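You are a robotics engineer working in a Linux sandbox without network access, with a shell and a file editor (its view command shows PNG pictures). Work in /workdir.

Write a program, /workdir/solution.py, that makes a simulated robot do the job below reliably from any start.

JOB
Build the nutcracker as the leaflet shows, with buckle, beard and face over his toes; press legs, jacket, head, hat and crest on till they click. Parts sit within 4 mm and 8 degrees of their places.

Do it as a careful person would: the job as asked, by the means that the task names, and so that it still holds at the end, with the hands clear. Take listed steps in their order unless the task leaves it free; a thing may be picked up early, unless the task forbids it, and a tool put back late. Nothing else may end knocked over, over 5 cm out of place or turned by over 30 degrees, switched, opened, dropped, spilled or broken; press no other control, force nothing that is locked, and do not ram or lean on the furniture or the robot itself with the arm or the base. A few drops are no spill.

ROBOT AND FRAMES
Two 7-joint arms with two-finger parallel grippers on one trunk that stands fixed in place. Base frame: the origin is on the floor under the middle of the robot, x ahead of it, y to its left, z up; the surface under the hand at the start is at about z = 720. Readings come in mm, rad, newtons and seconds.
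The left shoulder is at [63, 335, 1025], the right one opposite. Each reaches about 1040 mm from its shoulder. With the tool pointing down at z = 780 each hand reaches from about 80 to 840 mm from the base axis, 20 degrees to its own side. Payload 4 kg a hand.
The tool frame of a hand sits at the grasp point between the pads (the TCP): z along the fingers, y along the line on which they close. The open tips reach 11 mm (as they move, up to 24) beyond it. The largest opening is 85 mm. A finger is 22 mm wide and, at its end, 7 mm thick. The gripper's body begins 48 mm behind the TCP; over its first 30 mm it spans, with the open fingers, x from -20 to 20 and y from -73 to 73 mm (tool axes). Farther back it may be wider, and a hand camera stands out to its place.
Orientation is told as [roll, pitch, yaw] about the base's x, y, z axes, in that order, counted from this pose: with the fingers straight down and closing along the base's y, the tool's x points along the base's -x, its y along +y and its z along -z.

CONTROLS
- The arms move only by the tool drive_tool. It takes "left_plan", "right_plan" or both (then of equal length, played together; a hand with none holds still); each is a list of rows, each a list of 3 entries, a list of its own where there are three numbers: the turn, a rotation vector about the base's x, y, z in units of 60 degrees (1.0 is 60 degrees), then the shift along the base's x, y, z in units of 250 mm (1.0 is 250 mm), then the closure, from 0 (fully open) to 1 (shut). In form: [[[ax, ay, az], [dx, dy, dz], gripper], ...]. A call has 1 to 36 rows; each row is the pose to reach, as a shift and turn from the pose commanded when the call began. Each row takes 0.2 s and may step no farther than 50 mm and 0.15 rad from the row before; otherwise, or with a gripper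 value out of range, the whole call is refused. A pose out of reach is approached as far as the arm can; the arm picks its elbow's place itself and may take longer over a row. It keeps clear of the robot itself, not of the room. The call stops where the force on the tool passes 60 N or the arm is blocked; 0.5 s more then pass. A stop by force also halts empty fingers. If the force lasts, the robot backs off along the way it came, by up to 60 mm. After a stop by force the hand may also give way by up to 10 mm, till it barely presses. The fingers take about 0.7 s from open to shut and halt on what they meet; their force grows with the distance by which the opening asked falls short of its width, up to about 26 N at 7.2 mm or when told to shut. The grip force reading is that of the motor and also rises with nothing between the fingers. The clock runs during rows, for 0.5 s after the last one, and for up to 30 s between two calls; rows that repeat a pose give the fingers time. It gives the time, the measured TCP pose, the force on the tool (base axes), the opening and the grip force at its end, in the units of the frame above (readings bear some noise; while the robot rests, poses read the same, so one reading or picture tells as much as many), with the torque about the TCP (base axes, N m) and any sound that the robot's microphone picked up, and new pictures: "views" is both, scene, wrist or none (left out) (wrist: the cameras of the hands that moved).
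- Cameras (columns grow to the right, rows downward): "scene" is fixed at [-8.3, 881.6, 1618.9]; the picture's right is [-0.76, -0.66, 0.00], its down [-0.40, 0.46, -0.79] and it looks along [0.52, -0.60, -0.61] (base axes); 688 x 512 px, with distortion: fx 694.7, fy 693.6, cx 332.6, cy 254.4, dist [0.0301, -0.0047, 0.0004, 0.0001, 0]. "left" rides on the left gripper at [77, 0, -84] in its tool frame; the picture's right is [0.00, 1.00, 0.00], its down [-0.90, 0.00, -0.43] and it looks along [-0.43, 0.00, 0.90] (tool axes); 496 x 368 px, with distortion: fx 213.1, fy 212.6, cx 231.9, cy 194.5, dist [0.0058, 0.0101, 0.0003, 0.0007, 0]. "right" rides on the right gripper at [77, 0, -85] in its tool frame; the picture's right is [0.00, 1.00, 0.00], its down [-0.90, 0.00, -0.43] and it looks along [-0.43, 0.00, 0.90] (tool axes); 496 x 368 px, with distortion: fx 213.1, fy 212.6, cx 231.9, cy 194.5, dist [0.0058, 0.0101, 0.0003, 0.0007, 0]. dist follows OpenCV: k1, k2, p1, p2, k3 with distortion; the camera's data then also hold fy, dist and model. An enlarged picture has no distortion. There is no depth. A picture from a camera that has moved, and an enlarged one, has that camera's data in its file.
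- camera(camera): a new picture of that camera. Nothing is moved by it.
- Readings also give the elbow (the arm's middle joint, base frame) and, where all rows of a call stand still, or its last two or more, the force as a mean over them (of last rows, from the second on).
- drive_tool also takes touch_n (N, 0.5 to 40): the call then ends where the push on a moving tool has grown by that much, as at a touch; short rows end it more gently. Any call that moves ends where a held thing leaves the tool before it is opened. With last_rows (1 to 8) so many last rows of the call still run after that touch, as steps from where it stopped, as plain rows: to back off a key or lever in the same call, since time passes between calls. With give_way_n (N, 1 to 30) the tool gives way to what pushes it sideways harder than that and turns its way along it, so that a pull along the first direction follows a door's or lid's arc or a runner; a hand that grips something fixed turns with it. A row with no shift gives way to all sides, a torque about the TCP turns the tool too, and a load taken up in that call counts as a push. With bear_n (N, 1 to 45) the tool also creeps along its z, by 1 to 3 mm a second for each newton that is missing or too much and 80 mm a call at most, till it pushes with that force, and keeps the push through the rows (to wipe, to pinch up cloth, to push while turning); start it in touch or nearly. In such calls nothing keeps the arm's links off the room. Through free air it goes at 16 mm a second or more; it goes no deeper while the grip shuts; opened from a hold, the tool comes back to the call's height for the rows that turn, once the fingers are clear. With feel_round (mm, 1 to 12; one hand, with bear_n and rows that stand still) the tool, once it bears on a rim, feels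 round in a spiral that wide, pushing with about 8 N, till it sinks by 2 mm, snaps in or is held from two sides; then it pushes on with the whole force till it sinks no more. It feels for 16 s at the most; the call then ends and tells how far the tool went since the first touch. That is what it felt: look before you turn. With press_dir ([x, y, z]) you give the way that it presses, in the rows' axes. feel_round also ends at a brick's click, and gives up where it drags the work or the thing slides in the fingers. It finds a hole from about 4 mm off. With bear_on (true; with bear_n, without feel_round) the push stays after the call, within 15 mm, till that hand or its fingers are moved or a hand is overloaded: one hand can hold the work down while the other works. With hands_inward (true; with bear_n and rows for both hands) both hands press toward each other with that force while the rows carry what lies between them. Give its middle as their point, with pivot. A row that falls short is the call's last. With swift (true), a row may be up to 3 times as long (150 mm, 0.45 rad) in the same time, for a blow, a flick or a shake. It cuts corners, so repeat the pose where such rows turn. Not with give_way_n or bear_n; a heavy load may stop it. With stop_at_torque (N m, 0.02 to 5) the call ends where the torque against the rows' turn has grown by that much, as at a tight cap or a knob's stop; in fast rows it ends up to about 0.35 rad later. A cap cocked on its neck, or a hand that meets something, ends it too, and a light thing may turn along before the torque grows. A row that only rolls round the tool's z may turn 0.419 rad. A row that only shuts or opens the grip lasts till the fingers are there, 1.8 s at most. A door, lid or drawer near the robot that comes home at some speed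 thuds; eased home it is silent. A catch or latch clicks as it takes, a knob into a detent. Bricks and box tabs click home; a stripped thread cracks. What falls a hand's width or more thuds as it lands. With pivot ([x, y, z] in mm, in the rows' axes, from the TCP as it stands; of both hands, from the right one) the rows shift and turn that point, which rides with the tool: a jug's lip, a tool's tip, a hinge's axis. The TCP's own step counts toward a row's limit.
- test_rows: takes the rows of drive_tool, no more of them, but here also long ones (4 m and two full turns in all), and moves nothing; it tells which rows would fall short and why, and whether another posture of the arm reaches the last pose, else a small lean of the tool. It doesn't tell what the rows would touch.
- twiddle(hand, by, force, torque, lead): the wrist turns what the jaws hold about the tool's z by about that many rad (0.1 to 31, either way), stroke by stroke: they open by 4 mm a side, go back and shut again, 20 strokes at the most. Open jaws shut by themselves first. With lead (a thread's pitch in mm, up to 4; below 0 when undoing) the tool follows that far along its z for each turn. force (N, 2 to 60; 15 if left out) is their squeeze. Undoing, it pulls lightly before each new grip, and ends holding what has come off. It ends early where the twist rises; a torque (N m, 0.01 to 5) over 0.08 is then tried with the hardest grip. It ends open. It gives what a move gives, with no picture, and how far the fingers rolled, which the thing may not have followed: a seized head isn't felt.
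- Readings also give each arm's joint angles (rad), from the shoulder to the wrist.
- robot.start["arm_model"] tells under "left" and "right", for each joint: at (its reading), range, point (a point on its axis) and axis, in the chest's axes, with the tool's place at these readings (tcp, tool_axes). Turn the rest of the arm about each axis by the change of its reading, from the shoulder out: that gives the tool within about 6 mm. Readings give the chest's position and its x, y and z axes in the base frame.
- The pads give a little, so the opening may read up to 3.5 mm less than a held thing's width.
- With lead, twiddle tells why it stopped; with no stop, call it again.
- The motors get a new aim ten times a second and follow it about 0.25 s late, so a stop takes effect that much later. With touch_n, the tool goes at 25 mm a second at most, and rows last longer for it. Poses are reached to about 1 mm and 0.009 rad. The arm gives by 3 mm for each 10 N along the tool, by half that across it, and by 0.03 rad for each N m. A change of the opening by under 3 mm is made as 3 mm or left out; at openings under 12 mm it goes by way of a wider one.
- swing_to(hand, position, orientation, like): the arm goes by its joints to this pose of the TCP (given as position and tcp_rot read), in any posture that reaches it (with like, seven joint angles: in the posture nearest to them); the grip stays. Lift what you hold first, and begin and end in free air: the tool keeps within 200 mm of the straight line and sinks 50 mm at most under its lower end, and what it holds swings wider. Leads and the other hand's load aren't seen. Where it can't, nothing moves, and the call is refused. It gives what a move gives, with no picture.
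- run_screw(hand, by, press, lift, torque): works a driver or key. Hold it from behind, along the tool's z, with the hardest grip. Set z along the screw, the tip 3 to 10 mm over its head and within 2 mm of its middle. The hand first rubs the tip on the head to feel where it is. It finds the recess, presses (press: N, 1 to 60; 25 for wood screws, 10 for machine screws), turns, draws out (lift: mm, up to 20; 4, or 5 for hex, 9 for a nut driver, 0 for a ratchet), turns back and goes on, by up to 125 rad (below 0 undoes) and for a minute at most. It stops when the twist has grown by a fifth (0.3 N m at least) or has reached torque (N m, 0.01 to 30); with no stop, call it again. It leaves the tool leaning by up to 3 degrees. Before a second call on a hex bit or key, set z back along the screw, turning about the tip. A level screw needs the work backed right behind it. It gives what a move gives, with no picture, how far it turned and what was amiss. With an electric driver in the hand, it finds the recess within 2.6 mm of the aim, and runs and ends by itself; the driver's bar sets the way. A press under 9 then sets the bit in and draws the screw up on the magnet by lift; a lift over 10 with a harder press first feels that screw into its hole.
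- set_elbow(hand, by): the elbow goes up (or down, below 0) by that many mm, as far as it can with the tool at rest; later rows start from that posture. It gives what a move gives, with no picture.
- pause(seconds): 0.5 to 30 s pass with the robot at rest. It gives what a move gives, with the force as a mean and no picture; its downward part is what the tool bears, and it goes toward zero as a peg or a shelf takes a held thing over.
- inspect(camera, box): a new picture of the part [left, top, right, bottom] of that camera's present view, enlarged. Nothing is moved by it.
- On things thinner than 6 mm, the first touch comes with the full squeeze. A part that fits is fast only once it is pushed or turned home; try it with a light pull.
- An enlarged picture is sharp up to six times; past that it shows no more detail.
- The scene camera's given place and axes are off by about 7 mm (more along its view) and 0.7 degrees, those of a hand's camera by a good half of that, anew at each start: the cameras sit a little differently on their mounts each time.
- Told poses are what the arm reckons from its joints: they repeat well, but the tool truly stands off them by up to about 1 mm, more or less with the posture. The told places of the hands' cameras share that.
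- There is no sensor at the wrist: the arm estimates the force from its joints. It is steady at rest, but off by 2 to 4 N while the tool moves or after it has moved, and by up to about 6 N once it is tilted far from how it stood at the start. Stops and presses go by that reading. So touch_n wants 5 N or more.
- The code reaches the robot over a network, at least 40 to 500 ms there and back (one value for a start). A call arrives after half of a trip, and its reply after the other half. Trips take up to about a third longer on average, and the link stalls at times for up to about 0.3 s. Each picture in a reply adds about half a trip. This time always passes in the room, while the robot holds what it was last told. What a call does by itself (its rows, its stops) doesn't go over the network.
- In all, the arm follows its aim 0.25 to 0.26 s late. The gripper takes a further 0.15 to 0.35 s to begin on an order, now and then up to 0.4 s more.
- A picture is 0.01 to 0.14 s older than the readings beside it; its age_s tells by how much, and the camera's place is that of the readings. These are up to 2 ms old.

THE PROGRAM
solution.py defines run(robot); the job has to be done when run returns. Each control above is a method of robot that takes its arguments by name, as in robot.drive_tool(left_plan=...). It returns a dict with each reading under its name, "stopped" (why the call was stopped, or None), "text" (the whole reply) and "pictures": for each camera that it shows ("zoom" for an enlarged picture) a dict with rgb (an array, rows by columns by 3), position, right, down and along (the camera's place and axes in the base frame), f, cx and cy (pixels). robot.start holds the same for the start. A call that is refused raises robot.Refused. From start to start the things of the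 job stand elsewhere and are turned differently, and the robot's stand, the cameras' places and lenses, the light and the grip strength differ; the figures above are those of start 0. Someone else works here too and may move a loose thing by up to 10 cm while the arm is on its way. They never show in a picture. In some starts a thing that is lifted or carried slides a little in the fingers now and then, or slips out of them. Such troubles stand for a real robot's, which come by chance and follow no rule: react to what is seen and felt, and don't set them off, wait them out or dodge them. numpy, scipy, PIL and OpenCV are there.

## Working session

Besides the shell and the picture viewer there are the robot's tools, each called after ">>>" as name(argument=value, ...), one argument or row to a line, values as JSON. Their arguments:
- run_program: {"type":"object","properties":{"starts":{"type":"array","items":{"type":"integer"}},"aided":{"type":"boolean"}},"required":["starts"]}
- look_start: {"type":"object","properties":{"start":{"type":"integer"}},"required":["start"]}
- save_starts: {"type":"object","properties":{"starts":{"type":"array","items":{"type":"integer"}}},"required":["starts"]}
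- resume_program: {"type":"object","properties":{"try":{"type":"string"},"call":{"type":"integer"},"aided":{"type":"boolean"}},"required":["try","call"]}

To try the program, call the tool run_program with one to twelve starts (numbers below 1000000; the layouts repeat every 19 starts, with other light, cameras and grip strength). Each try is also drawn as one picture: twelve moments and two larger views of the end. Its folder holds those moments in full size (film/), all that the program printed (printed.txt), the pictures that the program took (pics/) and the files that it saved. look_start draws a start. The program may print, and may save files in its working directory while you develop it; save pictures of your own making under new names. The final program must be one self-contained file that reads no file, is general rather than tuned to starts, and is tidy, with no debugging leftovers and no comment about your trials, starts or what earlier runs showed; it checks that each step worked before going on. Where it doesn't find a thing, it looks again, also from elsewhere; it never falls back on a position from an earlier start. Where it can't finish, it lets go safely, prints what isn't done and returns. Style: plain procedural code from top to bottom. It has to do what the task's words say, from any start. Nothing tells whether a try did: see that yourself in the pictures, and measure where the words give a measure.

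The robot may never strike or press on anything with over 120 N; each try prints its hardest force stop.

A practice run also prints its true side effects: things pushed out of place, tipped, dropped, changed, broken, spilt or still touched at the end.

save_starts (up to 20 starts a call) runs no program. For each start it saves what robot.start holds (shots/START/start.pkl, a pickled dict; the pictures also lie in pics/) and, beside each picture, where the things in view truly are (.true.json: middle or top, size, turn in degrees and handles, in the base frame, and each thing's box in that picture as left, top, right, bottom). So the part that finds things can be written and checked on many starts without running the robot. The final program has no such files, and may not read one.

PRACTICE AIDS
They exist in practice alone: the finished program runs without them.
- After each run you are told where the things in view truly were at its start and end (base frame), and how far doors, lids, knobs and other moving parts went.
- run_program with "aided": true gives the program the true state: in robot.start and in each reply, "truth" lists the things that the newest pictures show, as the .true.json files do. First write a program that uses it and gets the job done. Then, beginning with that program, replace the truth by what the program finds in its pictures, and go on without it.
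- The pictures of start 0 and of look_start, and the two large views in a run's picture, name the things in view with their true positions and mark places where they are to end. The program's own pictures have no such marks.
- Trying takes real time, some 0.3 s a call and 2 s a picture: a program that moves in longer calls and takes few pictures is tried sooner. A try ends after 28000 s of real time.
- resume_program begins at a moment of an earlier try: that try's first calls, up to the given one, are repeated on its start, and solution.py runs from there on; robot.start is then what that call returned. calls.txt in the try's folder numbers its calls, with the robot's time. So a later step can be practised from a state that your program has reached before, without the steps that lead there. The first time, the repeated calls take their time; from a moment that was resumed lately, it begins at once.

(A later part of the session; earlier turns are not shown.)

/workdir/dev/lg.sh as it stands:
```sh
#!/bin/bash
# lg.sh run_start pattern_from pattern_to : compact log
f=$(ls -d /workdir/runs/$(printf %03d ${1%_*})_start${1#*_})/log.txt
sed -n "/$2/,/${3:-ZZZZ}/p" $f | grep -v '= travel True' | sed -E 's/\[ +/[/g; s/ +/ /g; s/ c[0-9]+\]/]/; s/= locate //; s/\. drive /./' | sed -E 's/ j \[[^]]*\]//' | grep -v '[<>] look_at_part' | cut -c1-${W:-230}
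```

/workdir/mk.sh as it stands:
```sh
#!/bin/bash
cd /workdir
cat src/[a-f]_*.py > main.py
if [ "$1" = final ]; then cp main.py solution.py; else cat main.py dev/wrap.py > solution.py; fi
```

```bash
cd /workdir; cat src/e_plan.py; cat dev/wrap.py | head -100
```

```text
# ---------------------------------------------------------------- planning grips

def grip_lines(point, widest, headings=(0,), dislike=0.0, slant=0, lean=0):
    """Ways to close the fingers about a point of a part; heading 0 closes along its y.

    A slant tips the closing line toward the part's axis. So does a lean, but the part then rights itself in the grip.
    """
    return [Bag(pose=turn('z', heading * bool(slant)) @ shift(point) @ turn('z', heading * (not slant)) @ turn('x', slant)
                @ DOWN, widest=widest, dislike=dislike, lean=lean, skew=11 if slant % 90 else 3.5) for heading in headings]


def round_from(least):
    """Headings at least so many degrees off the part's front and back."""
    return [heading for heading in range(0, 360, 15) if least <= heading % 180 <= 180 - least]


SQUARE = (0, 90, 180, 270)
GRIP_LINES = {
    'leg': grip_lines((0, 0, 58), 27),
    'skirt': grip_lines((0, 0, 41), 19, SQUARE) + grip_lines((0, 0, 14), 59, round_from(0), 0.8),
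    'belt': grip_lines((0, 0, 8), 53, round_from(30)),
    'jacket': (grip_lines((0, 0, 48), 57, round_from(60)) + grip_lines((0, 0, 54), 68, (0, 180), 0.5)
               + grip_lines((0, 0, 74), 15, SQUARE, 0.8) + grip_lines((0, -25, 29), 59, range(0, 360, 30), 1, 90)
               + grip_lines((0, 25, 29), 59, range(0, 360, 30), 1, -90)),
    'arm': (sum((grip_lines((9.5, 0, -1), 23, (0, 180), abs(lean) / 5, lean=lean) for lean in (0, -8, 8, -12, 12, -16, 16, -20, 20)), [])
            + grip_lines((7.7, 0, -20), 21.5, (0, 180), 1) + grip_lines((7.7, 0, -38), 21.5, round_from(0), 2)),
    'head': grip_lines((0, 0, 30), 49, round_from(30)),
    'hat': grip_lines((0, 0, 30), 57),
    'crest': (grip_lines((0, 0, 18), 20) + grip_lines((0, 0, 14), 29, dislike=1.5, slant=90)
              + sum((grip_lines((0, 0, 14), 33, dislike=2.5, slant=slant) for slant in (-60, -40, -20, 20, 40, 60)), [])),
    'staff': (grip_lines((0, 0, 100), 10) + grip_lines((0, 0, 70), 10, dislike=0.2)
              + grip_lines((0, 0, 161), 19, dislike=1.5)),
}
TILTS = [0] + [side * tilt for tilt in (5, 12, 25, 38, 50, 63, 76, 90, 102, 115, 130) for side in (1, -1)]
PAD_SPOTS = [(0, 16, 0), (0, 10, 0.25), (0, 7, 0.5), (0, 5, 0.8), (6, 5, 1.1), (-6, 5, 1.1), (0, 3, 1.8)]     # aside, deep, dislike
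FITS_EVERY = {'leg': 15, 'hat': 15, 'crest': 15, 'staff': 15, 'skirt': 180}       # degrees


def opening_for(width):
    return np.minimum(width + (9 if JOB.cramped else 14), 85)


def pinch(points):
    """What the pads would meet, from points about the finger tips: its width, its middle, and by how far the two
    touches miss each other. None if a small error in placing the pads would change the width."""
    edge = np.maximum(np.abs(points[:, 0]) - 11, np.abs(points[:, 2] + 19) - 19)
    if not (edge < -2).any() or np.ptp(points[edge < 2, 1]) - np.ptp(points[edge < -2, 1]) > 3:
        return None
    points = points[edge < 0]
    low, high = points[:, 1].min(), points[:, 1].max()
    one, other = points[points[:, 1] < low + 0.4, ::2], points[points[:, 1] > high - 0.4, ::2]
    return Bag(width=high - low, middle=(high + low) / 2, skew=cKDTree(one).query(other)[0].min())


def blindness(kind, eye):
    """How badly a camera at this point of the part's frame can tell the part's pose."""
    model = MODELS[kind]
    points, normals = [values[::1 + len(values) // 200] for values in (model.skin, model.normal)]
    points = points[np.sum(unit(eye - points) * normals, 1) > 0.3]
    heights = points[~hidden(model.solids, points, eye), 2]
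    if kind == 'arm':
        return 2 * ramp(np.mean(heights < -13), 0.17, 0.1)       # the epaulette tends to hide the sleeve
    return 2 * ramp(np.ptp(heights) / np.ptp(model.skin[:, 2]), 0.6, 0.3) + 0.5 * faceless(kind, eye)


def grips_of(kind):
    """All grips of a part: tool poses in the part's frame, with widths and dislikes."""
    if kind not in JOB.grips:
        firm = build(firm_pieces(kind), 1.2)
        points, rows = np.float32(np.vstack([firm.skin, firm.edge[firm.sharp]])), []
        for line, tilt, (aside, deep, shallow) in product(GRIP_LINES[kind], TILTS, PAD_SPOTS):
            tips = turn('y', tilt) @ shift(aside, 0, deep)
            met = pinch(apply(inverse(line.pose @ tips), points))
            if met and met.width < line.widest and met.skew < line.skew and (deep == 10 or not line.lean):
                pose = line.pose @ turn('x', -line.lean) @ tips @ shift(0, met.middle, -tip(met.width))
                if box_distance(pose[None], hand_boxes(met.width)[2:], points[::3])[0] > 1:
                    blind = blindness(kind, apply(pose, HANDS['left'].mount[:3, 3]))
                    rows.append((pose, met.width, line.dislike + shallow + blind, line.lean))
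        JOB.grips[kind] = Bag(**dict(zip(('pose', 'width', 'dislike', 'lean'), map(np.array, zip(*rows)))))
    return JOB.grips[kind]


def roll_of(pose):
    """How far a lying part is rolled about its own axis."""
    return np.degrees(np.arctan2(pose[2, 1], -pose[2, 0]))


def turned_copies(name, pose):
    """The poses in which the part would do as well; a round one that lies gets its y axis level."""
    step = FITS_EVERY.get(kind_of(name), 360)
    first = -roll_of(pose) if step < 90 and pose[2, 2] < 0.7 else 0
    return [pose @ turn('z', first + yaw) for yaw in range(0, 360, step)]


def table_top():
    """The part of the table that is known to be there: all that lies between the things on it."""
    feet = np.vstack([apply(pose, model_of(name).corners)[:, :2] for name, pose in JOB.poses.items()])
    return Delaunay(feet[ConvexHull(feet).vertices])


def free_spots(name, cloud):
    """A few roomy places on the table, among the things that stood there."""
    spots = np.mgrid[570:780:25, -500:550:25, :1].reshape(3, -1).T + JOB.table * UP
    for side in ((30, 0), (-30, 0), (0, 30), (0, -30)):
        spots = spots[JOB.top.find_simplex(spots[:, :2] + side) >= 0]
    room = cloud.tree.query(spots + 20 * UP)[0]
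    worth = np.minimum(room, 120) - norm(spots - JOB.poses[name][:3, 3]) / 12 - np.abs(spots[:, 0] - 650) / 10
    chosen = []
    for i in np.argsort(-worth):
        if room[i] > 62 and len(chosen) < 5 and all(norm(spots[i] - other) > 80 for other in chosen):
            chosen.append(spots[i])
    return chosen


def halts(name, cloud, resting):
    """Poses in which the part could be put down on the way, to be taken anew."""
    kind = kind_of(name)
    rests = [] if kind in ('arm', 'staff') else [np.eye(4)]
    if kind == 'arm' and resting[2, 2] < 0.7:
        rests += [standing(kind), lying(kind, 0)[0], lying(kind, 180)[0]]
    if resting[2, 2] < 0.7:
        rests += lying(kind, roll_of(turned_copies(name, resting)[0]))[:1]
    return [shift(spot) @ turn('z', yaw) @ rest for spot in free_spots(name, cloud) for rest in rests
            for yaw in range(0, 360, 15)]


def tightness(hand, pose, width, cloud, rise=25):
    """How cramped it is to take or leave a part at this tool pose and to rise from it; endless where the hand doesn't fit."""
    least = -2 if JOB.cramped else 1
    room = clearance(hand, np.array([pose, shift(rise * UP) @ pose]), width, cloud).min()
    if room > least:
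        backed = np.array([pose @ shift(0, 0, -far) for far in (0, 30, 60)])
        room = min(room, clearance(hand, backed, opening_for(width), cloud).min())
    return 1.5 * (max(12 - room, 0) / 11) ** 2 + max(1 - room, 0) if room > least else np.inf


def plan(name, goals, holder=None):
    """The first move of the easiest chain of at most four that takes the part to one of the goals.

    A move takes the part with one hand and leaves it at a goal or on a free spot of the table. With a holder, the
    first move goes on with the grip that this hand has.
    """
    grips, cloud, hands = grips_of(kind_of(name)), obstacles(name), list(HANDS.values())
    count = len(grips.pose)
    poses, widths = np.vstack([grips.pose] * 2), np.tile(grips.width, 2)
    dislikes, owners = np.tile(grips.dislike, 2) + 4, np.repeat([0, 1], count)
    starts = turned_copies(name, JOB.poses[name])
    if holder:
        poses, widths = np.vstack([poses, inverse(holder.hold)[None]]), np.r_[widths, holder.width]
        dislikes, owners, starts = np.r_[dislikes, np.inf], np.r_[owners, hands.index(holder)], []
    stations, cost, checked = [], np.zeros((0, len(poses))), np.zeros((0, len(poses)), bool)
    boxes = np.array([hand_boxes(gap) for gap in np.r_[widths, opening_for(widths)]])
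    for with_halts in (False, True):
        added = halts(name, cloud, JOB.poses[name]) if with_halts else goals + starts
        rows = np.zeros((len(added), len(poses)))
        for row, station in zip(rows, added):
            tools = station @ poses
            row[(above_table(np.vstack([tools] * 2), boxes).reshape(2, -1) < (-2 if holder else 0 if JOB.cramped else 1.3)).any(0)] = np.inf
            for i, hand in enumerate(hands):
                wanted = (owners == i) & (row == 0)
                row[wanted] = effort(hand, tools[wanted]) + with_halts * (0.1 + near_edge(station))
                if not with_halts and len(starts) and any(station is start for start in starts):
                    row[wanted] += 0.25 * ramp(np.sum(tools[wanted, :3, :3] * tool(hand)[:3, :3], (1, 2)), 3, 2.8)
        stations += added
        cost, checked = np.vstack([cost, rows]), np.vstack([checked, np.isinf(rows)])
        while chain := cheapest_chain(cost, dislikes, len(goals), len(starts), 4 if with_halts else 1):
            unchecked = [(station, grip, rivals) for station, grip, rivals in chain if not checked[station, grip]]
            if not unchecked:
                grip, end = chain[0][1], chain[0 if holder else 1][0]
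                return Bag(hand=hands[owners[grip]], width=widths[grip], lean=grips.lean[grip % count],
                           start=stations[chain[0][0]], grip=poses[grip], end=stations[end],
                           goal=end if end < len(goals) else None)
            for station, grip, rivals in unchecked:
                order = np.argsort(np.where(checked[station], np.inf, cost[station] + rivals))
                for other in {grip, *order[:25 if with_halts else 8]}:
                    if not checked[station, other]:
                        cost[station, other] += tightness(hands[owners[other]], stations[station] @ poses[other],
                                                          widths[other], cloud, hover(name) if station < len(goals) else 25)
                        checked[station, other] = True
    return None


def cheapest_chain(cost, dislikes, goals, starts, moves):
    """The (station, grip, cost of each grip otherwise) at each taking and leaving along the cheapest chain.

    Rows of cost are stations: goals, starts, then halts. Columns are grips; with no starts the last is in hand.
    """
    to_go = np.r_[np.zeros(goals), np.full(len(cost) - goals, np.inf)]
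    stages = []
    for _ in range(moves):
        leaving = cost + to_go[:, None]
        carrying = leaving.min(0)
        taking = cost + (carrying + dislikes)
        stages.append((leaving.argmin(0), taking.argmin(1), carrying + dislikes))
        best = taking.min(1)
        to_go = np.r_[np.zeros(goals), np.full(starts, np.inf), best[goals + starts:]]
    if np.isinf(best[goals:goals + starts].min() if starts else carrying[-1]):
        return []
    chain, station = [], goals + best[goals:goals + starts].argmin() if starts else None
    for leave, take, onward in stages[::-1]:
        grip, so_far = len(dislikes) - 1, np.full(len(dislikes), np.inf)
        if station is not None:
            grip, so_far = take[station], cost[station] + dislikes
            chain.append((station, grip, onward))
        station = leave[grip]
        chain.append((station, grip, so_far))
        if station < goals:
            return chain


# ================= development only: logging =================
import pickle as _pk, time as _tm, os as _os, sys as _sys
np.set_printoptions(precision=1, suppress=True, linewidth=200)
_N = Bag(call=0, pic=0, fit=0, depth=0, t0=_tm.process_time())
def _d(T):
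    if T[2, 2] > 0.7: r = Rot.from_matrix(T[:3, :3]).as_euler('xyz', degrees=True)
    else: r = Rot.from_matrix(T[:3, :3]).as_euler('ZYZ', degrees=True)
    return f"{T[:3, 3]}{'' if T[2, 2] > 0.7 else 'zyz'}{r}"
def _log(*a): print(f"[{_N.call} t{JOB.reply.get('time', 0):.0f} c{_tm.process_time() - _N.t0:.0f}]" + ' ' * _N.depth, *a, flush=True)
class _Rec:
    def __init__(self, robot): self.r = robot; self.start = robot.start; self.Refused = robot.Refused
    def __getattr__(self, k):
        def call(**kw):
            _N.call += 1
            try: r = getattr(self.r, k)(**kw)
            except self.Refused as e:
                _log('REFUSED', k, e); raise
            if k == 'inspect':
                _N.pic += 1
                _pk.dump(r['pictures']['zoom'], open(f'p{_N.pic:03d}.pkl', 'wb'))
                _N.truth = r.get('truth')
                if _N.truth is not None: _pk.dump(r['truth'], open(f't{_N.pic:03d}.pkl', 'wb'))
            elif k == 'test_rows':
                if 'every row is in reach' not in r['text']: _log('test:', r['text'][:260].replace('\n', ' / '))
            else:
                h = kw.get('hand') or ('right' if 'right_plan' in kw else 'left')
                ex = [l for l in r['text'].split('\n') if l and not l.startswith(('left_', 'right_', 'chest', 'time', 'left joints', 'right joints', 'truth'))]
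                o = {a: b for a, b in kw.items() if 'plan' not in a and a not in ('press_dir', 'swift')}
                _log('.', k[:5], h[0], len(kw.get(h + '_plan', [])), o or '', np.array(r[h + '_position']), 'F', np.array(r[h + '_force']), 'gap', r[h + '_finger_gap'], 'j', np.array(r[h + '_joint angles']), ex or '')
            return r
        return call
def _trace(name, show):
    f = globals()[name]
    def g(*a, **k):
        if show is None: _log('>', name, *[x.name if hasattr(x, 'side') else x for x in a if isinstance(x, (str, bool, int, float)) or hasattr(x, 'side')])
        _N.depth += 1
        try: r = f(*a, **k)
        finally: _N.depth -= 1
        if show is not None: _log('=', name, show(r, *a, **k))
        elif r is not None: _log('<', name, getattr(r, 'name', r))
        return r
    globals()[name] = g
def _overlay(model, pose, view):
    im = (255 * (view.rgb / 255) ** 0.8).astype(np.uint8)
    for u, v in project(view, apply(pose, visible(model, pose, view, 900).edge))[0]: cv2.circle(im, (int(u + .5), int(v + .5)), 0, (0, 255, 0), 1)
    return im
_WORD = dict(leaflet='leaflet', board='board', plinth='plinth', leg='leg', skirt='skirt', belt='belt', jacket='jacket', arm='arm', head='head', hat='tall hat', crest='crest', staff='staff')
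def _err(kind, pose):
    kind = kind.rstrip('+')
    if not getattr(_N, 'truth', None) or kind not in _WORD: return ''
    c = apply(pose, MODELS[kind].middle)
    ts = [t for t in _N.truth if t['name'].endswith(_WORD[kind])]
    if not ts: return 'ERR unseen'
    t = min(ts, key=lambda t: norm(c - t['centre']))
    yaw = (np.degrees(np.arctan2(pose[1, 0], pose[0, 0])) - t['yaw'] + 180) % 360 - 180
    step = ALIKE.get(kind, 360); yaw = (yaw + step / 2) % step - step / 2
    return f"ERR {c - t['centre']} yaw {yaw:.0f} tilt {np.degrees(np.arccos(pose[2, 2].clip(-1, 1))):.0f}/{t['tilt']}"
def _show_locate(r, model, view, guesses, *a, **k):
    _N.fit += 1; e = evidence(model, r.pose, view)
    kind = getattr(model, 'tag', None) or next((n for n, m in MODELS.items() if m is model), 'figure')
    im = _overlay(model, r.pose, view); cv2.putText(im, f'{_N.fit} p{_N.pic} {kind} {r.quality:.2f}', (4, 18), 0, 0.6, (255, 255, 0), 2)
    cv2.imwrite(f'f{_N.fit:03d}.jpg', im[..., ::-1])
    _pk.dump((kind, dict(JOB.placed), _N.pic, view.pose, view.blockers, view.gain if hasattr(view, 'gain') else None, guesses, a, k, r), open(f'f{_N.fit:03d}.pkl', 'wb'))
    return f'f{_N.fit} p{_N.pic} {kind} q{r.quality:.2f} e{e[0] / e[1]:.2f} c{e[2] / e[3]:.2f} n{len(guesses)} {_d(r.pose)} {_err(kind, r.pose)}'
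_with_riders = with_riders
def with_riders(name, riders):
    m = _with_riders(name, riders); m.tag = name + '+'; return m
_view_of = view_of
def view_of(picture, eye_error, gain):
    v = _view_of(picture, eye_error, gain); v.gain = gain; return v
_trace('locate', _show_locate)
_trace('solve_eye', lambda r, hand, shots, marks: f"{len(shots)} res {r:.2f} eye {hand.eye_error[:3, 3]} {np.degrees(rotvec(hand.eye_error[:3, :3])).round(2).tolist()} plinth {_d(JOB.poses['plinth'])}")
_trace('plan', lambda r, name, goals, holder=None: r and f"{name} {r.hand.name} w{r.width:.1f} lean{r.lean} tilt {np.degrees(np.arccos(-(r.start@r.grip)[2, 2].clip(-1, 1))):.0f} at {(r.start@r.grip)[:3, 3]} goal {r.goal} end {_d(r.end)}")
_trace('look_at_load', lambda r, hand, lean=0: f"{r} hold {_d(DOWN @ hand.hold)}")
_trace('look_at_tip', lambda r, hand, e: f'p{_N.pic} {r} exp {e} d {r - e}')
_trace('measure_figure', lambda r, *a: r is not None and _d(r))
_trace('look_at_place', lambda r, *a: r and f'{_d(r.pose)} high {r.high:.1f} right {r.right}')
_trace('travel', lambda r, hand, goal, *a, **k: f"{r} {hand.name}")
for _n in 'fit_part take set_down put_on lose search_for find calibrate park make_sure look_at_part push_down put_aside holds_steady nudge_clear look_on_figure'.split(): _trace(_n, None)
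_fit_part = fit_part
def fit_part(name):
    if name in JOB.placed: return
    _pk.dump((_N.call, {k: v for k, v in vars(JOB).items() if k not in ('robot', 'reply', 'grips', 'shunned')}, {h: {k: v for k, v in vars(x).items() if k != 'lens'} for h, x in HANDS.items()}), open(f"state_{name.replace(' ', '')}.pkl", 'wb'))
    return _fit_part(name)
_run = _main = run
def run(robot):
    _stdout = _sys.stdout; _N.robot = robot
    _sys.stdout = open('log.txt', 'w')
    try:
        if _os.path.exists('/workdir/dev/hook.py'):
            exec(open('/workdir/dev/hook.py').read(), globals())
        _run(_Rec(robot))
    finally:
        _sys.stdout.close(); _sys.stdout = _stdout
        print(''.join(l for l in open('log.txt') if not l.startswith('['))[-600:])
```

```bash
cd /workdir; ./mk.sh; python3 -m pyflakes main.py 2>&1 | head; python3 - <<'EOF'
import ast,re
src=open('main.py').read()
t=ast.parse(src)
names=[n.name for n in t.body if isinstance(n,(ast.FunctionDef,ast.ClassDef))]
for n in t.body:
    if isinstance(n,ast.Assign):
        for x in n.targets:
            names+= [y.id for y in ast.walk(x) if isinstance(y,ast.Name)]
for n in names:
    if len(re.findall(r'\b'+n+r'\b',src))<2: print('unused',n)
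print([ (i+1,len(l)) for i,l in enumerate(src.split('\n')) if len(l)>128])
for f in ast.walk(t):
    if isinstance(f,ast.FunctionDef):
        st={y.id for y in ast.walk(f) if isinstance(y,ast.Name) and isinstance(y.ctx,ast.Store)}|{a.arg for a in f.args.args}
        ld={y.id for y in ast.walk(f) if isinstance(y,ast.Name) and isinstance(y.ctx,ast.Load)}
        if st-ld-{'_'}: print(f.name, st-ld-{'_'})
EOF
ls dev/hook.py
```

```text
python3.13: No module named pyflakes
unused run
[(133, 131), (956, 129), (975, 134), (1336, 133), (1406, 137), (1416, 132), (1539, 140)]
ls: cannot access 'dev/hook.py': No such file or directory
```

>>> run_program(
  starts=[464,465,466,467,468,469,470,471,472,473,475,480],
  aided=true,
)

```text
start 464: the program ran to its end; ended at 644 s after 420 calls; force stops 0; side effects: none; picture: runs/059_start464/film.png
truly, at the start (base frame, mm): nutcracker plinth middle [641.0, 129.0, 738.0], turned 24.0 degrees; coat skirt middle [906.0, -220.0, 746.0], turned 13.0 degrees; buckled belt middle [661.0, 469.0, 746.0], turned -85.0 degrees; sleeved arm middle [739.0, 399.0, 795.0], turned -85.0 degrees; sleeved arm middle [734.0, 463.0, 795.0], turned 95.0 degrees; parade staff middle [603.0, 459.0, 810.0], turned -85.0 degrees; booted leg middle [583.0, 356.0, 780.0], turned -85.0 degrees; booted leg middle [643.0, 362.0, 780.0], turned -85.0 degrees; braided jacket middle [575.0, -185.0, 747.0], turned 115.0 degrees; painted head middle [613.0, -313.0, 746.0], turned 147.0 degrees; tall hat middle [576.0, -12.0, 744.0], turned 66.0 degrees; hat crest middle [745.0, -239.0, 729.0], turned -142.0 degrees; nutcracker parts board middle [662.0, 424.0, 775.0], turned -85.0 degrees; nutcracker leaflet middle [846.0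, 56.0, 853.0], turned -89.0 degrees
truly, at the end (base frame, mm): nutcracker plinth middle [641.0, 129.0, 738.0], turned 24.0 degrees; coat skirt middle [641.0, 129.0, 838.0], turned 23.0 degrees; buckled belt middle [641.0, 127.0, 846.0], turned 23.0 degrees; sleeved arm middle [612.0, 116.0, 874.0], turned -157.0 degrees; sleeved arm middle [670.0, 141.0, 874.0], turned 23.0 degrees; parade staff middle [606.0, 83.0, 813.0], turned 76.0 degrees; booted leg middle [654.0, 135.0, 784.0], turned -37.0 degrees; booted leg middle [627.0, 123.0, 784.0], turned 69.0 degrees; braided jacket middle [639.0, 133.0, 890.0], turned 23.0 degrees; painted head middle [642.0, 126.0, 944.0], turned 22.0 degrees; tall hat middle [641.0, 129.0, 984.0], turned 42.0 degrees; hat crest middle [641.0, 129.0, 1013.0], turned -80.0 degrees; nutcracker parts board middle [662.0, 424.0, 775.0], turned -85.0 degrees
The nutcracker is built.

start 465: the program ran to its end; ended at 652 s after 403 calls; force stops 0; side effects: none; picture: runs/059_start465/film.png
truly, at the start (base frame, mm): nutcracker plinth middle [646.0, 75.0, 738.0], turned 4.0 degrees; coat skirt middle [798.0, -258.0, 746.0], turned 172.0 degrees; buckled belt middle [710.0, 435.0, 746.0], turned -98.0 degrees; sleeved arm middle [770.0, 349.0, 795.0], turned -98.0 degrees; sleeved arm middle [779.0, 412.0, 795.0], turned 82.0 degrees; parade staff middle [651.0, 438.0, 810.0], turned -98.0 degrees; booted leg middle [608.0, 343.0, 780.0], turned -98.0 degrees; booted leg middle [667.0, 335.0, 780.0], turned -98.0 degrees; braided jacket middle [703.0, -365.0, 747.0], turned 94.0 degrees; painted head middle [587.0, -158.0, 746.0], turned 113.0 degrees; tall hat middle [697.0, -144.0, 744.0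], turned 170.0 degrees; hat crest middle [643.0, -240.0, 729.0], turned -90.0 degrees; nutcracker parts board middle [700.0, 391.0, 775.0], turned -98.0 degrees
truly, at the end (base frame, mm): nutcracker plinth middle [646.0, 75.0, 738.0], turned 5.0 degrees; coat skirt middle [646.0, 75.0, 838.0], turned -175.0 degrees; buckled belt middle [646.0, 74.0, 846.0], turned 5.0 degrees; sleeved arm middle [614.0, 72.0, 874.0], turned -175.0 degrees; sleeved arm middle [677.0, 77.0, 874.0], turned 5.0 degrees; parade staff middle [602.0, 43.0, 812.0], turned 50.0 degrees; booted leg middle [661.0, 76.0, 784.0], turned -69.0 degrees; booted leg middle [632.0, 74.0, 784.0], turned -130.0 degrees; braided jacket middle [645.0, 79.0, 890.0], turned 5.0 degrees; painted head middle [646.0, 71.0, 944.0], turned 4.0 degrees; tall hat middle [646.0, 75.0, 984.0], turned 145.0 degrees; hat crest middle [646.0, 75.0, 1013.0], turned -82.0 degrees; nutcracker parts board middle [700.0, 391.0, 775.0], turned -98.0 degrees
The nutcracker is built.

start 466: the program ran to its end; ended at 694 s after 409 calls; force stops 0; side effects: none; picture: runs/059_start466/film.png
truly, at the start (base frame, mm): nutcracker plinth middle [646.0, 93.0, 738.0], turned 68.0 degrees; coat skirt middle [570.0, -130.0, 746.0], turned -141.0 degrees; buckled belt middle [691.0, 488.0, 746.0], turned -92.0 degrees; sleeved arm middle [759.0, 409.0, 795.0], turned -92.0 degrees; sleeved arm middle [762.0, 472.0, 795.0], turned 88.0 degrees; parade staff middle [632.0, 485.0, 810.0], turned -92.0 degrees; booted leg middle [598.0, 386.0, 780.0], turned -92.0 degrees; booted leg middle [658.0, 384.0, 780.0], turned -92.0 degrees; braided jacket middle [874.0, -242.0, 747.0], turned -126.0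 degrees; painted head middle [668.0, -250.0, 746.0], turned -44.0 degrees; tall hat middle [681.0, -75.0, 744.0], turned 28.0 degrees; hat crest middle [806.0, -181.0, 729.0], turned 100.0 degrees; nutcracker parts board middle [686.0, 443.0, 775.0], turned -92.0 degrees
truly, at the end (base frame, mm): nutcracker plinth middle [646.0, 93.0, 738.0], turned 68.0 degrees; coat skirt middle [646.0, 92.0, 838.0], turned -112.0 degrees; buckled belt middle [647.0, 92.0, 846.0], turned 67.0 degrees; sleeved arm middle [658.0, 121.0, 874.0], turned 68.0 degrees; sleeved arm middle [634.0, 63.0, 874.0], turned -112.0 degrees; parade staff middle [654.0, 39.0, 812.0], turned 38.0 degrees; booted leg middle [652.0, 106.0, 784.0], turned 157.0 degrees; booted leg middle [640.0, 79.0, 784.0], turned 82.0 degrees; braided jacket middle [641.0, 94.0, 890.0], turned 68.0 degrees; painted head middle [649.0, 91.0, 944.0], turned 67.0 degrees; tall hat middle [646.0, 92.0, 984.0], turned 19.0 degrees; hat crest middle [646.0, 92.0, 1013.0], turned -96.0 degrees; nutcracker parts board middle [686.0, 443.0, 775.0], turned -92.0 degrees
The nutcracker is built.

start 467: the program ran to its end; ended at 809 s after 455 calls; force stops 0; side effects: none; picture: runs/059_start467/film.png
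truly, at the start (base frame, mm): nutcracker plinth middle [651.0, 182.0, 738.0], turned -96.0 degrees; coat skirt middle [702.0, 21.0, 746.0], turned -63.0 degrees; buckled belt middle [667.0, 515.0, 746.0], turned -78.0 degrees; sleeved arm middle [753.0, 455.0, 795.0], turned -78.0 degrees; sleeved arm middle [740.0, 517.0, 795.0], turned 102.0 degrees; parade staff middle [611.0, 498.0, 810.0], turned -78.0 degrees; booted leg middle [602.0, 394.0, 780.0], turned -78.0 degrees; booted leg middle [661.0, 406.0, 780.0], turned -78.0 degrees; braided jacket middle [587.0, -72.0, 747.0], turned 69.0 degrees; painted head middle [671.0, -228.0, 746.0], turned -58.0 degrees; tall hat middle [836.0, -210.0, 744.0], turned -105.0 degrees; hat crest middle [717.0, -82.0, 729.0], turned 27.0 degrees; nutcracker parts board middle [673.0, 470.0, 775.0], turned -78.0 degrees
truly, at the end (base frame, mm): nutcracker plinth middle [652.0, 182.0, 738.0], turned -96.0 degrees; coat skirt middle [652.0, 182.0, 838.0], turned 84.0 degrees; buckled belt middle [650.0, 182.0, 846.0], turned -96.0 degrees; sleeved arm middle [656.0, 213.0, 874.0], turned 83.0 degrees; sleeved arm middle [648.0, 150.0, 874.0], turned -97.0 degrees; parade staff middle [629.0, 234.0, 813.0], turned -51.0 degrees; booted leg middle [650.0, 167.0, 784.0], turned -142.0 degrees; booted leg middle [653.0, 196.0, 784.0], turned 71.0 degrees; braided jacket middle [656.0, 181.0, 890.0], turned -97.0 degrees; painted head middle [648.0, 182.0, 944.0], turned -97.0 degrees; tall hat middle [652.0, 182.0, 984.0], turned -79.0 degrees; hat crest middle [652.0, 182.0, 1013.0], turned -82.0 degrees; nutcracker parts board middle [673.0, 470.0, 775.0], turned -78.0 degrees
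The nutcracker is built.

start 468: the program ran to its end; ended at 767 s after 461 calls; force stops 0; side effects: none; picture: runs/059_start468/film.png
truly, at the start (base frame, mm): nutcracker plinth middle [664.0, 26.0, 738.0], turned -81.0 degrees; coat skirt middle [615.0, 196.0, 746.0], turned -77.0 degrees; buckled belt middle [692.0, 429.0, 746.0], turned -82.0 degrees; sleeved arm middle [774.0, 363.0, 795.0], turned -82.0 degrees; sleeved arm middle [765.0, 426.0, 795.0], turned 98.0 degrees; parade staff middle [635.0, 416.0, 810.0], turned -82.0 degrees; booted leg middle [619.0, 312.0, 780.0], turned -82.0 degrees; booted leg middle [679.0, 321.0, 780.0], turned -82.0 degrees; braided jacket middle [718.0, -390.0, 747.0], turned -139.0 degrees; painted head middle [662.0, -160.0, 746.0], turned 75.0 degrees; tall hat middle [808.0, -234.0, 744.0], turned 14.0 degrees; hat crest middle [825.0, -320.0, 729.0], turned 174.0 degrees; nutcracker parts board middle [695.0, 384.0, 775.0], turned -82.0 degrees
truly, at the end (base frame, mm): nutcracker plinth middle [664.0, 26.0, 738.0], turned -81.0 degrees; coat skirt middle [664.0, 26.0, 838.0], turned -82.0 degrees; buckled belt middle [663.0, 26.0, 846.0], turned -82.0 degrees; sleeved arm middle [668.0, -5.0, 874.0], turned -82.0 degrees; sleeved arm middle [660.0, 58.0, 874.0], turned 98.0 degrees; parade staff middle [630.0, 68.0, 812.0], turned -51.0 degrees; booted leg middle [666.0, 11.0, 784.0], turned -129.0 degrees; booted leg middle [662.0, 40.0, 784.0], turned -112.0 degrees; braided jacket middle [669.0, 27.0, 890.0], turned -82.0 degrees; painted head middle [661.0, 26.0, 944.0], turned -82.0 degrees; tall hat middle [664.0, 26.0, 984.0], turned -38.0 degrees; hat crest middle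 [664.0, 26.0, 1013.0], turned -88.0 degrees; nutcracker parts board middle [695.0, 384.0, 775.0], turned -82.0 degrees
The nutcracker is built.

start 469: the program ran to its end; ended at 683 s after 439 calls; force stops 0; side effects: none; picture: runs/059_start469/film.png
truly, at the start (base frame, mm): nutcracker plinth middle [654.0, 76.0, 738.0], turned 41.0 degrees; coat skirt middle [723.0, -174.0, 746.0], turned -2.0 degrees; buckled belt middle [699.0, 403.0, 746.0], turned -81.0 degrees; sleeved arm middle [781.0, 338.0, 795.0], turned -81.0 degrees; sleeved arm middle [771.0, 401.0, 795.0], turned 99.0 degrees; parade staff middle [642.0, 389.0, 810.0], turned -81.0 degrees; booted leg middle [627.0, 286.0, 780.0], turned -81.0 degrees; booted leg middle [686.0, 295.0, 780.0], turned -81.0 degrees; braided jacket middle [629.0, -111.0, 747.0], turned -122.0 degrees; painted head middle [601.0, -353.0, 746.0], turned 139.0 degrees; tall hat middle [630.0, -204.0, 744.0], turned -115.0 degrees; hat crest middle [768.0, -290.0, 729.0], turned 163.0 degrees; nutcracker parts board middle [702.0, 358.0, 775.0], turned -81.0 degrees
truly, at the end (base frame, mm): nutcracker plinth middle [655.0, 76.0, 738.0], turned 41.0 degrees; coat skirt middle [655.0, 76.0, 838.0], turned -139.0 degrees; buckled belt middle [656.0, 75.0, 846.0], turned 41.0 degrees; sleeved arm middle [679.0, 97.0, 874.0], turned 42.0 degrees; sleeved arm middle [631.0, 55.0, 874.0], turned -138.0 degrees; parade staff middle [637.0, 24.0, 812.0], turned -48.0 degrees; booted leg middle [644.0, 66.0, 784.0], turned -6.0 degrees; booted leg middle [666.0, 85.0, 784.0], turned 70.0 degrees; braided jacket middle [652.0, 79.0, 890.0], turned 42.0 degrees; painted head middle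 [657.0, 73.0, 944.0], turned 41.0 degrees; tall hat middle [655.0, 76.0, 984.0], turned -119.0 degrees; hat crest middle [655.0, 76.0, 1013.0], turned -78.0 degrees
The nutcracker is built.

start 470: the program ran to its end; ended at 573 s after 383 calls; force stops 0; side effects: none; picture: runs/059_start470/film.png
truly, at the start (base frame, mm): nutcracker plinth middle [646.0, 34.0, 738.0], turned -140.0 degrees; coat skirt middle [672.0, -127.0, 746.0], turned -20.0 degrees; buckled belt middle [713.0, 414.0, 746.0], turned -96.0 degrees; sleeved arm middle [776.0, 330.0, 795.0], turned -96.0 degrees; sleeved arm middle [782.0, 393.0, 795.0], turned 84.0 degrees; parade staff middle [654.0, 415.0, 810.0], turned -96.0 degrees; booted leg middle [613.0, 319.0, 780.0], turned -96.0 degrees; booted leg middle [673.0, 312.0, 780.0], turned -96.0 degrees; braided jacket middle [585.0, -245.0, 747.0], turned 96.0 degrees; painted head middle [643.0, -409.0, 746.0], turned 2.0 degrees; tall hat middle [897.0, -294.0, 744.0], turned -66.0 degrees; hat crest middle [737.0, -258.0, 729.0], turned 9.0 degrees; nutcracker leaflet middle [858.0, 22.0, 853.0], turned -94.0 degrees
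truly, at the end (base frame, mm): nutcracker plinth middle [647.0, 34.0, 738.0], turned -140.0 degrees; coat skirt middle [647.0, 34.0, 838.0], turned -141.0 degrees; buckled belt middle [647.0, 35.0, 846.0], turned -141.0 degrees; sleeved arm middle [623.0, 14.0, 874.0], turned -142.0 degrees; sleeved arm middle [672.0, 54.0, 874.0], turned 38.0 degrees; parade staff middle [666.0, 83.0, 813.0], turned -95.0 degrees; booted leg middle [636.0, 25.0, 784.0], turned 160.0 degrees; booted leg middle [658.0, 43.0, 784.0], turned 54.0 degrees; braided jacket middle [650.0, 30.0, 890.0], turned -142.0 degrees; painted head middle [645.0, 37.0, 944.0], turned -142.0 degrees; tall hat middle [647.0, 34.0, 984.0], turned 33.0 degrees; hat crest middle [647.0, 34.0, 1013.0], turned -84.0 degrees
The nutcracker is built.

start 471: the program ran to its end; ended at 606 s after 320 calls; force stops 0; side effects: none; picture: runs/059_start471/film.png
truly, at the start (base frame, mm): nutcracker plinth middle [627.0, 18.0, 738.0], turned -117.0 degrees; coat skirt middle [765.0, -437.0, 746.0], turned 30.0 degrees; buckled belt middle [786.0, 368.0, 746.0], turned -106.0 degrees; sleeved arm middle [833.0, 275.0, 795.0], turned -106.0 degrees; sleeved arm middle [851.0, 336.0, 795.0], turned 74.0 degrees; parade staff middle [728.0, 380.0, 810.0], turned -106.0 degrees; booted leg middle [672.0, 292.0, 780.0], turned -106.0 degrees; booted leg middle [729.0, 275.0, 780.0], turned -106.0 degrees; braided jacket middle [586.0, -237.0, 747.0], turned 119.0 degrees; painted head middle [683.0, -338.0, 746.0], turned -18.0 degrees; tall hat middle [634.0, -120.0, 744.0], turned -62.0 degrees; hat crest middle [704.0, -118.0, 729.0], turned -76.0 degrees; nutcracker leaflet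 middle [863.0, -21.0, 853.0], turned -92.0 degrees
truly, at the end (base frame, mm): nutcracker plinth middle [627.0, 18.0, 738.0], turned -117.0 degrees; coat skirt middle [627.0, 17.0, 838.0], turned 62.0 degrees; buckled belt middle [626.0, 18.0, 846.0], turned -118.0 degrees; sleeved arm middle [642.0, 45.0, 874.0], turned 62.0 degrees; sleeved arm middle [850.0, 336.0, 795.0], turned 78.0 degrees; parade staff middle [728.0, 379.0, 810.0], turned -106.0 degrees; booted leg middle [621.0, 5.0, 784.0], turned 168.0 degrees; booted leg middle [634.0, 30.0, 784.0], turned -148.0 degrees; braided jacket middle [631.0, 15.0, 890.0], turned -118.0 degrees; painted head middle [683.0, -338.0, 746.0], turned -18.0 degrees; tall hat middle [634.0, -120.0, 744.0], turned -62.0 degrees; hat crest middle [704.0, -118.0, 729.0], turned -76.0 degrees
Stopped: the arm 2 is nowhere to be seen. Not done: arm 2, head, hat, crest, staff.

start 472: the program ran to its end; ended at 623 s after 406 calls; force stops 0; side effects: none; picture: runs/059_start472/film.png
truly, at the start (base frame, mm): nutcracker plinth middle [636.0, 218.0, 738.0], turned -15.0 degrees; coat skirt middle [687.0, 82.0, 746.0], turned -117.0 degrees; buckled belt middle [715.0, 482.0, 746.0], turned -105.0 degrees; sleeved arm middle [764.0, 390.0, 795.0], turned -105.0 degrees; sleeved arm middle [780.0, 451.0, 795.0], turned 75.0 degrees; parade staff middle [657.0, 492.0, 810.0], turned -105.0 degrees; booted leg middle [602.0, 403.0, 780.0], turned -105.0 degrees; booted leg middle [661.0, 387.0, 780.0], turned -105.0 degrees; braided jacket middle [614.0, -361.0, 747.0], turned 96.0 degrees; painted head middle [637.0, -97.0, 746.0], turned -9.0 degrees; tall hat middle [845.0, -217.0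, 744.0], turned 76.0 degrees; hat crest middle [694.0, 7.0, 729.0], turned 164.0 degrees; nutcracker parts board middle [700.0, 439.0, 775.0], turned -105.0 degrees
truly, at the end (base frame, mm): nutcracker plinth middle [636.0, 218.0, 738.0], turned -15.0 degrees; coat skirt middle [637.0, 218.0, 838.0], turned 165.0 degrees; buckled belt middle [637.0, 217.0, 846.0], turned -15.0 degrees; sleeved arm middle [667.0, 210.0, 874.0], turned -15.0 degrees; sleeved arm middle [606.0, 226.0, 874.0], turned 165.0 degrees; parade staff middle [584.0, 203.0, 812.0], turned 14.0 degrees; booted leg middle [650.0, 214.0, 784.0], turned -89.0 degrees; booted leg middle [622.0, 222.0, 784.0], turned -135.0 degrees; braided jacket middle [638.0, 223.0, 890.0], turned -15.0 degrees; painted head middle [636.0, 215.0, 944.0], turned -14.0 degrees; tall hat middle [637.0, 218.0, 984.0], turned 48.0 degrees; hat crest middle [637.0, 218.0, 1014.0], turned -131.0 degrees; nutcracker parts board middle [700.0, 439.0, 775.0], turned -105.0 degrees
The nutcracker is built.

start 473: the program ran to its end; ended at 664 s after 392 calls; force stops 0; side effects: none; picture: runs/059_start473/film.png
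truly, at the start (base frame, mm): nutcracker plinth middle [632.0, 140.0, 738.0], turned -110.0 degrees; coat skirt middle [612.0, -113.0, 746.0], turned 102.0 degrees; buckled belt middle [671.0, 446.0, 746.0], turned -96.0 degrees; sleeved arm middle [734.0, 362.0, 795.0], turned -96.0 degrees; sleeved arm middle [740.0, 425.0, 795.0], turned 84.0 degrees; parade staff middle [612.0, 447.0, 810.0], turned -96.0 degrees; booted leg middle [571.0, 350.0, 780.0], turned -96.0 degrees; booted leg middle [631.0, 344.0, 780.0], turned -96.0 degrees; braided jacket middle [602.0, -208.0, 758.0], turned -107.0 degrees; painted head middle [725.0, -239.0, 746.0], turned 126.0 degrees; tall hat middle [841.0, -242.0, 744.0], turned -165.0 degrees; hat crest middle [799.0, -387.0, 729.0], turned -129.0 degrees; nutcracker parts board middle [662.0, 401.0, 775.0], turned -96.0 degrees; nutcracker leaflet middle [846.0, 39.0, 853.0], turned -96.0 degrees
truly, at the end (base frame, mm): nutcracker plinth middle [632.0, 140.0, 738.0], turned -110.0 degrees; coat skirt middle [632.0, 141.0, 838.0], turned -110.0 degrees; buckled belt middle [631.0, 141.0, 846.0], turned -110.0 degrees; sleeved arm middle [621.0, 111.0, 874.0], turned -110.0 degrees; sleeved arm middle [643.0, 170.0, 874.0], turned 70.0 degrees; parade staff middle [623.0, 196.0, 813.0], turned -50.0 degrees; booted leg middle [627.0, 126.0, 784.0], turned -171.0 degrees; booted leg middle [637.0, 154.0, 784.0], turned 56.0 degrees; braided jacket middle [636.0, 139.0, 890.0], turned -110.0 degrees; painted head middle [629.0, 142.0, 944.0], turned -110.0 degrees; tall hat middle [632.0, 141.0, 984.0], turned 145.0 degrees; hat crest middle [632.0, 142.0, 1014.0], turned -109.0 degrees; nutcracker parts board middle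 [662.0, 401.0, 775.0], turned -96.0 degrees
The nutcracker is built.

start 475: the program ran to its end; ended at 650 s after 428 calls; force stops 0; side effects: none; picture: runs/059_start475/film.png
truly, at the start (base frame, mm): nutcracker plinth middle [642.0, 133.0, 738.0], turned 151.0 degrees; coat skirt middle [625.0, -17.0, 746.0], turned 1.0 degrees; buckled belt middle [693.0, 403.0, 746.0], turned -97.0 degrees; sleeved arm middle [754.0, 318.0, 795.0], turned -97.0 degrees; sleeved arm middle [762.0, 381.0, 795.0], turned 83.0 degrees; parade staff middle [634.0, 405.0, 810.0], turned -97.0 degrees; booted leg middle [592.0, 309.0, 780.0], turned -97.0 degrees; booted leg middle [652.0, 302.0, 780.0], turned -97.0 degrees; braided jacket middle [641.0, -351.0, 747.0], turned 136.0 degrees; painted head middle [761.0, -334.0, 746.0], turned -55.0 degrees; tall hat middle [676.0, -111.0, 744.0], turned 117.0 degrees; hat crest middle [584.0, -220.0, 729.0], turned -123.0 degrees; nutcracker parts board middle [684.0, 359.0, 775.0], turned -97.0 degrees
truly, at the end (base frame, mm): nutcracker plinth middle [642.0, 133.0, 738.0], turned 151.0 degrees; coat skirt middle [642.0, 132.0, 838.0], turned -29.0 degrees; buckled belt middle [643.0, 134.0, 846.0], turned 150.0 degrees; sleeved arm middle [669.0, 117.0, 874.0], turned -29.0 degrees; sleeved arm middle [614.0, 148.0, 874.0], turned 151.0 degrees; parade staff middle [698.0, 136.0, 813.0], turned -119.0 degrees; booted leg middle [629.0, 140.0, 784.0], turned 165.0 degrees; booted leg middle [655.0, 126.0, 784.0], turned -14.0 degrees; braided jacket middle [640.0, 128.0, 890.0], turned 151.0 degrees; painted head middle [644.0, 135.0, 944.0], turned 151.0 degrees; tall hat middle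 [642.0, 132.0, 984.0], turned -155.0 degrees; hat crest middle [642.0, 132.0, 1013.0], turned -92.0 degrees; nutcracker parts board middle [684.0, 359.0, 775.0], turned -97.0 degrees
The nutcracker is built.

start 480: the program ran to its end; ended at 647 s after 394 calls; force stops 0; side effects: none; picture: runs/059_start480/film.png
truly, at the start (base frame, mm): nutcracker plinth middle [653.0, 155.0, 738.0], turned 93.0 degrees; coat skirt middle [707.0, -48.0, 746.0], turned -92.0 degrees; buckled belt middle [664.0, 387.0, 746.0], turned -90.0 degrees; sleeved arm middle [735.0, 311.0, 795.0], turned -90.0 degrees; sleeved arm middle [735.0, 374.0, 795.0], turned 90.0 degrees; parade staff middle [605.0, 383.0, 810.0], turned -90.0 degrees; booted leg middle [575.0, 283.0, 780.0], turned -90.0 degrees; booted leg middle [635.0, 282.0, 780.0], turned -90.0 degrees; braided jacket middle [621.0, -408.0, 747.0], turned -157.0 degrees; painted head middle [624.0, -92.0, 746.0], turned -108.0 degrees; tall hat middle [798.0, -313.0, 744.0], turned 137.0 degrees; hat crest middle [675.0, -292.0, 729.0], turned 64.0 degrees; nutcracker parts board middle [660.0, 342.0, 775.0], turned -90.0 degrees
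truly, at the end (base frame, mm): nutcracker plinth middle [653.0, 155.0, 738.0], turned 93.0 degrees; coat skirt middle [653.0, 155.0, 838.0], turned -86.0 degrees; buckled belt middle [654.0, 155.0, 846.0], turned 93.0 degrees; sleeved arm middle [652.0, 186.0, 874.0], turned 93.0 degrees; sleeved arm middle [655.0, 123.0, 874.0], turned -87.0 degrees; parade staff middle [684.0, 110.0, 812.0], turned -88.0 degrees; booted leg middle [653.0, 169.0, 784.0], turned -178.0 degrees; booted leg middle [654.0, 140.0, 784.0], turned -88.0 degrees; braided jacket middle [649.0, 154.0, 890.0], turned 93.0 degrees; painted head middle [657.0, 155.0, 944.0], turned 93.0 degrees; tall hat middle [654.0, 155.0, 984.0], turned -175.0 degrees; hat crest middle [654.0, 155.0, 1014.0], turned -91.0 degrees; nutcracker parts board middle [660.0, 342.0, 775.0], turned -90.0 degrees
The nutcracker is built.
```

```bash
cd /workdir; W=190 dev/lg.sh 59_471 'fit_part arm 2' | grep -v -E '\] *\.[lr] [0-9]+ \[' | head -120
```

```text
[227 t426] > fit_part arm 2
[227 t426] = plan None
[227 t426] = plan None
[227 t426] > nudge_clear arm 2
[231 t434] .l 9 {'touch_n': 7.5} [846.1 340.5 860.5] F [-1. -0.2 7.8] gap 0.0 
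[234 t440] .l 12 {'bear_n': 7} [802.7 351.8 848.9] F [1.2 -2.5 2.2] gap 0.0 
[237 t448] . pause l 0 {'seconds': 2} [780.3 351.7 944.9] F [0.5 -0.1 1.3] gap 0.0 
[238 t450] f78 p69 arm q0.34 e0.26 c0.51 n3 [822.2 334.3 830.6][-0.2 3.7 70. ] ERR [-28.5 -3.9 0.6] yaw -8 tilt 4/3
[238 t450] f79 p69 arm q0.32 e0.24 c0.51 n231 [822.1 334.3 830.7][1.2 3.6 70.3] ERR [-29.3 -3.5 0.7] yaw -8 tilt 4/3
[238 t450] > search_for arm 2
[241 t455] > find arm 2
[242 t455] f80 p71 arm 2+ q0.45 e0.31 c0.77 n229 [903.9 357.4 761.3]zyz[17. 87.3 -2.3] 
[242 t455] f81 p71 arm q0.75 e0.70 c0.82 n100 [877.2 342.4 799.3][11.2 7.3 73.9] ERR [19.4 4.1 -29.8] yaw -4 tilt 13/3
[242 t455] < find True
[242 t455] < nudge_clear True
[242 t455] = plan None
[242 t455] > nudge_clear arm 2
[242 t455] < nudge_clear False
[242 t455] = plan None
[242 t455] > nudge_clear arm 2
[242 t455] < nudge_clear False
[242 t455] > search_for arm 2
[245 t463] > find arm 2
[246 t463] f82 p73 arm 2+ q0.40 e0.26 c0.75 n229 [904.1 356.3 762.3]zyz[1.4 84.6 -43.1] 
[247 t463] f83 p74 arm 2+ q0.27 e0.35 c0.18 n229 [513.7 261.9 740.5]zyz[-88.9 74.7 170.5] 
[247 t463] < find False
[250 t470] > find arm 2
[251 t470] f84 p76 arm 2+ q0.42 e0.27 c0.82 n229 [916.3 410.3 742. ]zyz[32.4 84.2 -3.7] 
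[251 t470] f85 p76 arm q0.74 e0.61 c0.97 n100 [866.7 359.9 808. ][-0.2 12.9 54.9] ERR [12.3 17.4 -21.2] yaw -23 tilt 13/3
[251 t470] < find True
[251 t470] = plan arm 2 left w21.8 lean0 tilt 37 at [867.7 361.5 824.3] goal 0 end [612.4 -11.5 909.8][0. 0. -117.3]
[251 t470] > take arm 2
[254 t481] f86 p77 arm q0.77 e0.69 c0.90 n3 [862.5 364. 807.7][-0.7 13.9 60.6] ERR [8.8 20.4 -21.3] yaw -17 tilt 14/3
[255 t481] .l 17 {'touch_n': 10} [863.5 366.5 823.9] F [1.3 -1.3 2.1] gap 31.4 
[256 t486] f87 p78 arm q0.71 e0.82 c0.57 n3 [861.1 366.6 809.3][-1.9 13.9 57.2] ERR [7.5 22.9 -19.7] yaw -21 tilt 14/3
[257 t489] = plan arm 2 left w21.8 lean0 tilt 36 at [861.8 368.8 825.5] goal 0 end [612.4 -11.5 909.8][0. 0. -117.3]
[257 t489] > take arm 2
[260 t493] f88 p79 arm q0.78 e0.73 c0.86 n3 [866.4 368.1 808.4][-0.5 13.1 63.7] ERR [13.1 24.8 -20.8] yaw -13 tilt 13/3
[260 t493] = plan None
[260 t493] > nudge_clear arm 2
[265 t505] .l 9 {'touch_n': 7.5} [860.9 365.5 852.1] F [1.8 1.3 3.5] gap 0.0 ["stopped in row 6 (left hand): the force on the tool changed by as much as was asked; the commanded pose now lie
[266 t507] .l 12 {'bear_n': 7} [827.3 396.1 839.6] F [1.8 -1.3 2.8] gap 0.0 
[269 t515] . pause l 0 {'seconds': 2} [805.7 395.7 935.3] F [0. -0.7 1.1] gap 0.0 
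[270 t518] f89 p80 arm q0.17 e0.27 c0.08 n3 [840.7 383.4 808.3][-0.3 13.1 67.3] ERR [-12.2 40.1 -20.8] yaw -11 tilt 13/3
[270 t518] f90 p80 arm q0.29 e0.16 c0.72 n231 [846.4 375.8 748. ]zyz[-71.7 179.1 41.3] ERR [-3.8 40.3 -12. ] yaw -11 tilt 179/3
[270 t518] > search_for arm 2
[273 t523] > find arm 2
[274 t523] f91 p82 arm 2+ q0.45 e0.31 c0.77 n229 [903.6 357.7 761.2]zyz[16.9 87.4 -1.5] 
[274 t523] f92 p82 arm q0.73 e0.68 c0.81 n100 [874.4 342.9 802.5][10.7 6.6 75.7] ERR [17.1 4.7 -26.7] yaw -2 tilt 13/3
[274 t523] < find True
[274 t523] < nudge_clear True
[274 t523] = plan None
[274 t523] > nudge_clear arm 2
[278 t536] .l 14 {'touch_n': 7.5} [862.9 354.2 855.9] F [-0.7 -2.2 5.7] gap 0.0 ["stopped in row 5 (left hand): the force on the tool changed by as much as was asked; the commanded pose now 
[279 t538] .l 12 {'bear_n': 7} [839. 392.7 848.1] F [-0.4 -1.3 2.7] gap 0.0 
[282 t546] . pause l 0 {'seconds': 2} [809.1 422.5 932.6] F [0.5 -1.3 2.2] gap 0.0 
[283 t549] f93 p83 arm q0.14 e0.20 c0.08 n3 [846.4 362.3 802.7][10.4 7.8 75.7] ERR [-10.9 23.3 -26.4] yaw -2 tilt 13/3
[283 t549] f94 p83 arm q0.26 e0.17 c0.50 n231 [841.9 328.5 760.2]zyz[-118.4 78.7 138.6] ERR [8.3 22.7 -41.7] yaw -94 tilt 79/3
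[283 t549] > search_for arm 2
[286 t553] > find arm 2
[287 t553] f95 p85 arm 2+ q0.39 e0.26 c0.73 n229 [903.4 356.1 762.3]zyz[1.8 84.7 -41.5] 
[287 t553] < find False
[290 t558] > find arm 2
[291 t558] f96 p87 arm 2+ q0.53 e0.41 c0.80 n229 [852.7 337.2 748.1]zyz[-101.6 176.2 83.2] 
[291 t558] f97 p87 arm q0.49 e0.41 c0.62 n100 [823.4 343.5 766.9]zyz[170.4 105.6 -4.8] ERR [6.6 1.9 -18.6] yaw -70 tilt 106/3
[292 t558] f98 p88 arm 2+ q0.20 e0.34 c0.09 n229 [517.9 342.7 729.4]zyz[1. 92.5 -91.5] 
[292 t558] < find False
[295 t569] > find arm 2
[296 t569] f99 p90 arm 2+ q0.43 e0.28 c0.82 n229 [917.5 411.8 739.7]zyz[32.9 88.2 -4.1] 
[296 t569] f100 p90 arm q0.71 e0.61 c0.90 n100 [874.6 361.3 804.8][-9.5 3.8 -97.6] ERR [19.2 28.3 -24.7] yaw -176 tilt 10/3
[297 t569] f101 p91 arm 2+ q0.34 e0.24 c0.58 n229 [513.4 120.1 727. ]zyz[-140.3 179.6 129.8] 
[297 t569] < find False
[300 t579] > find arm 2
[301 t579] f102 p93 arm 2+ q0.33 e0.24 c0.56 n229 [882.4 370.4 751.4]zyz[-17.6 90.4 -86.3] 
[302 t579] f103 p94 arm 2+ q0.24 e0.24 c0.25 n229 [474.7 242.1 742.5]zyz[179.5 71.2 176.1] 
[302 t579] < find False
[302 t579] > park left
[307 t590] > find arm 2
[307 t590] < find False
[310 t594] > find arm 2
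[310 t594] < find False
[313 t597] > find arm 2
[313 t597] < find False
[316 t600] > find arm 2
[316 t600] < find False
Stopped: the arm 2 is nowhere to be seen. Not done: arm 2, head, hat, crest, staff.
[316 t600] > park left
[318 t603] > park right
```

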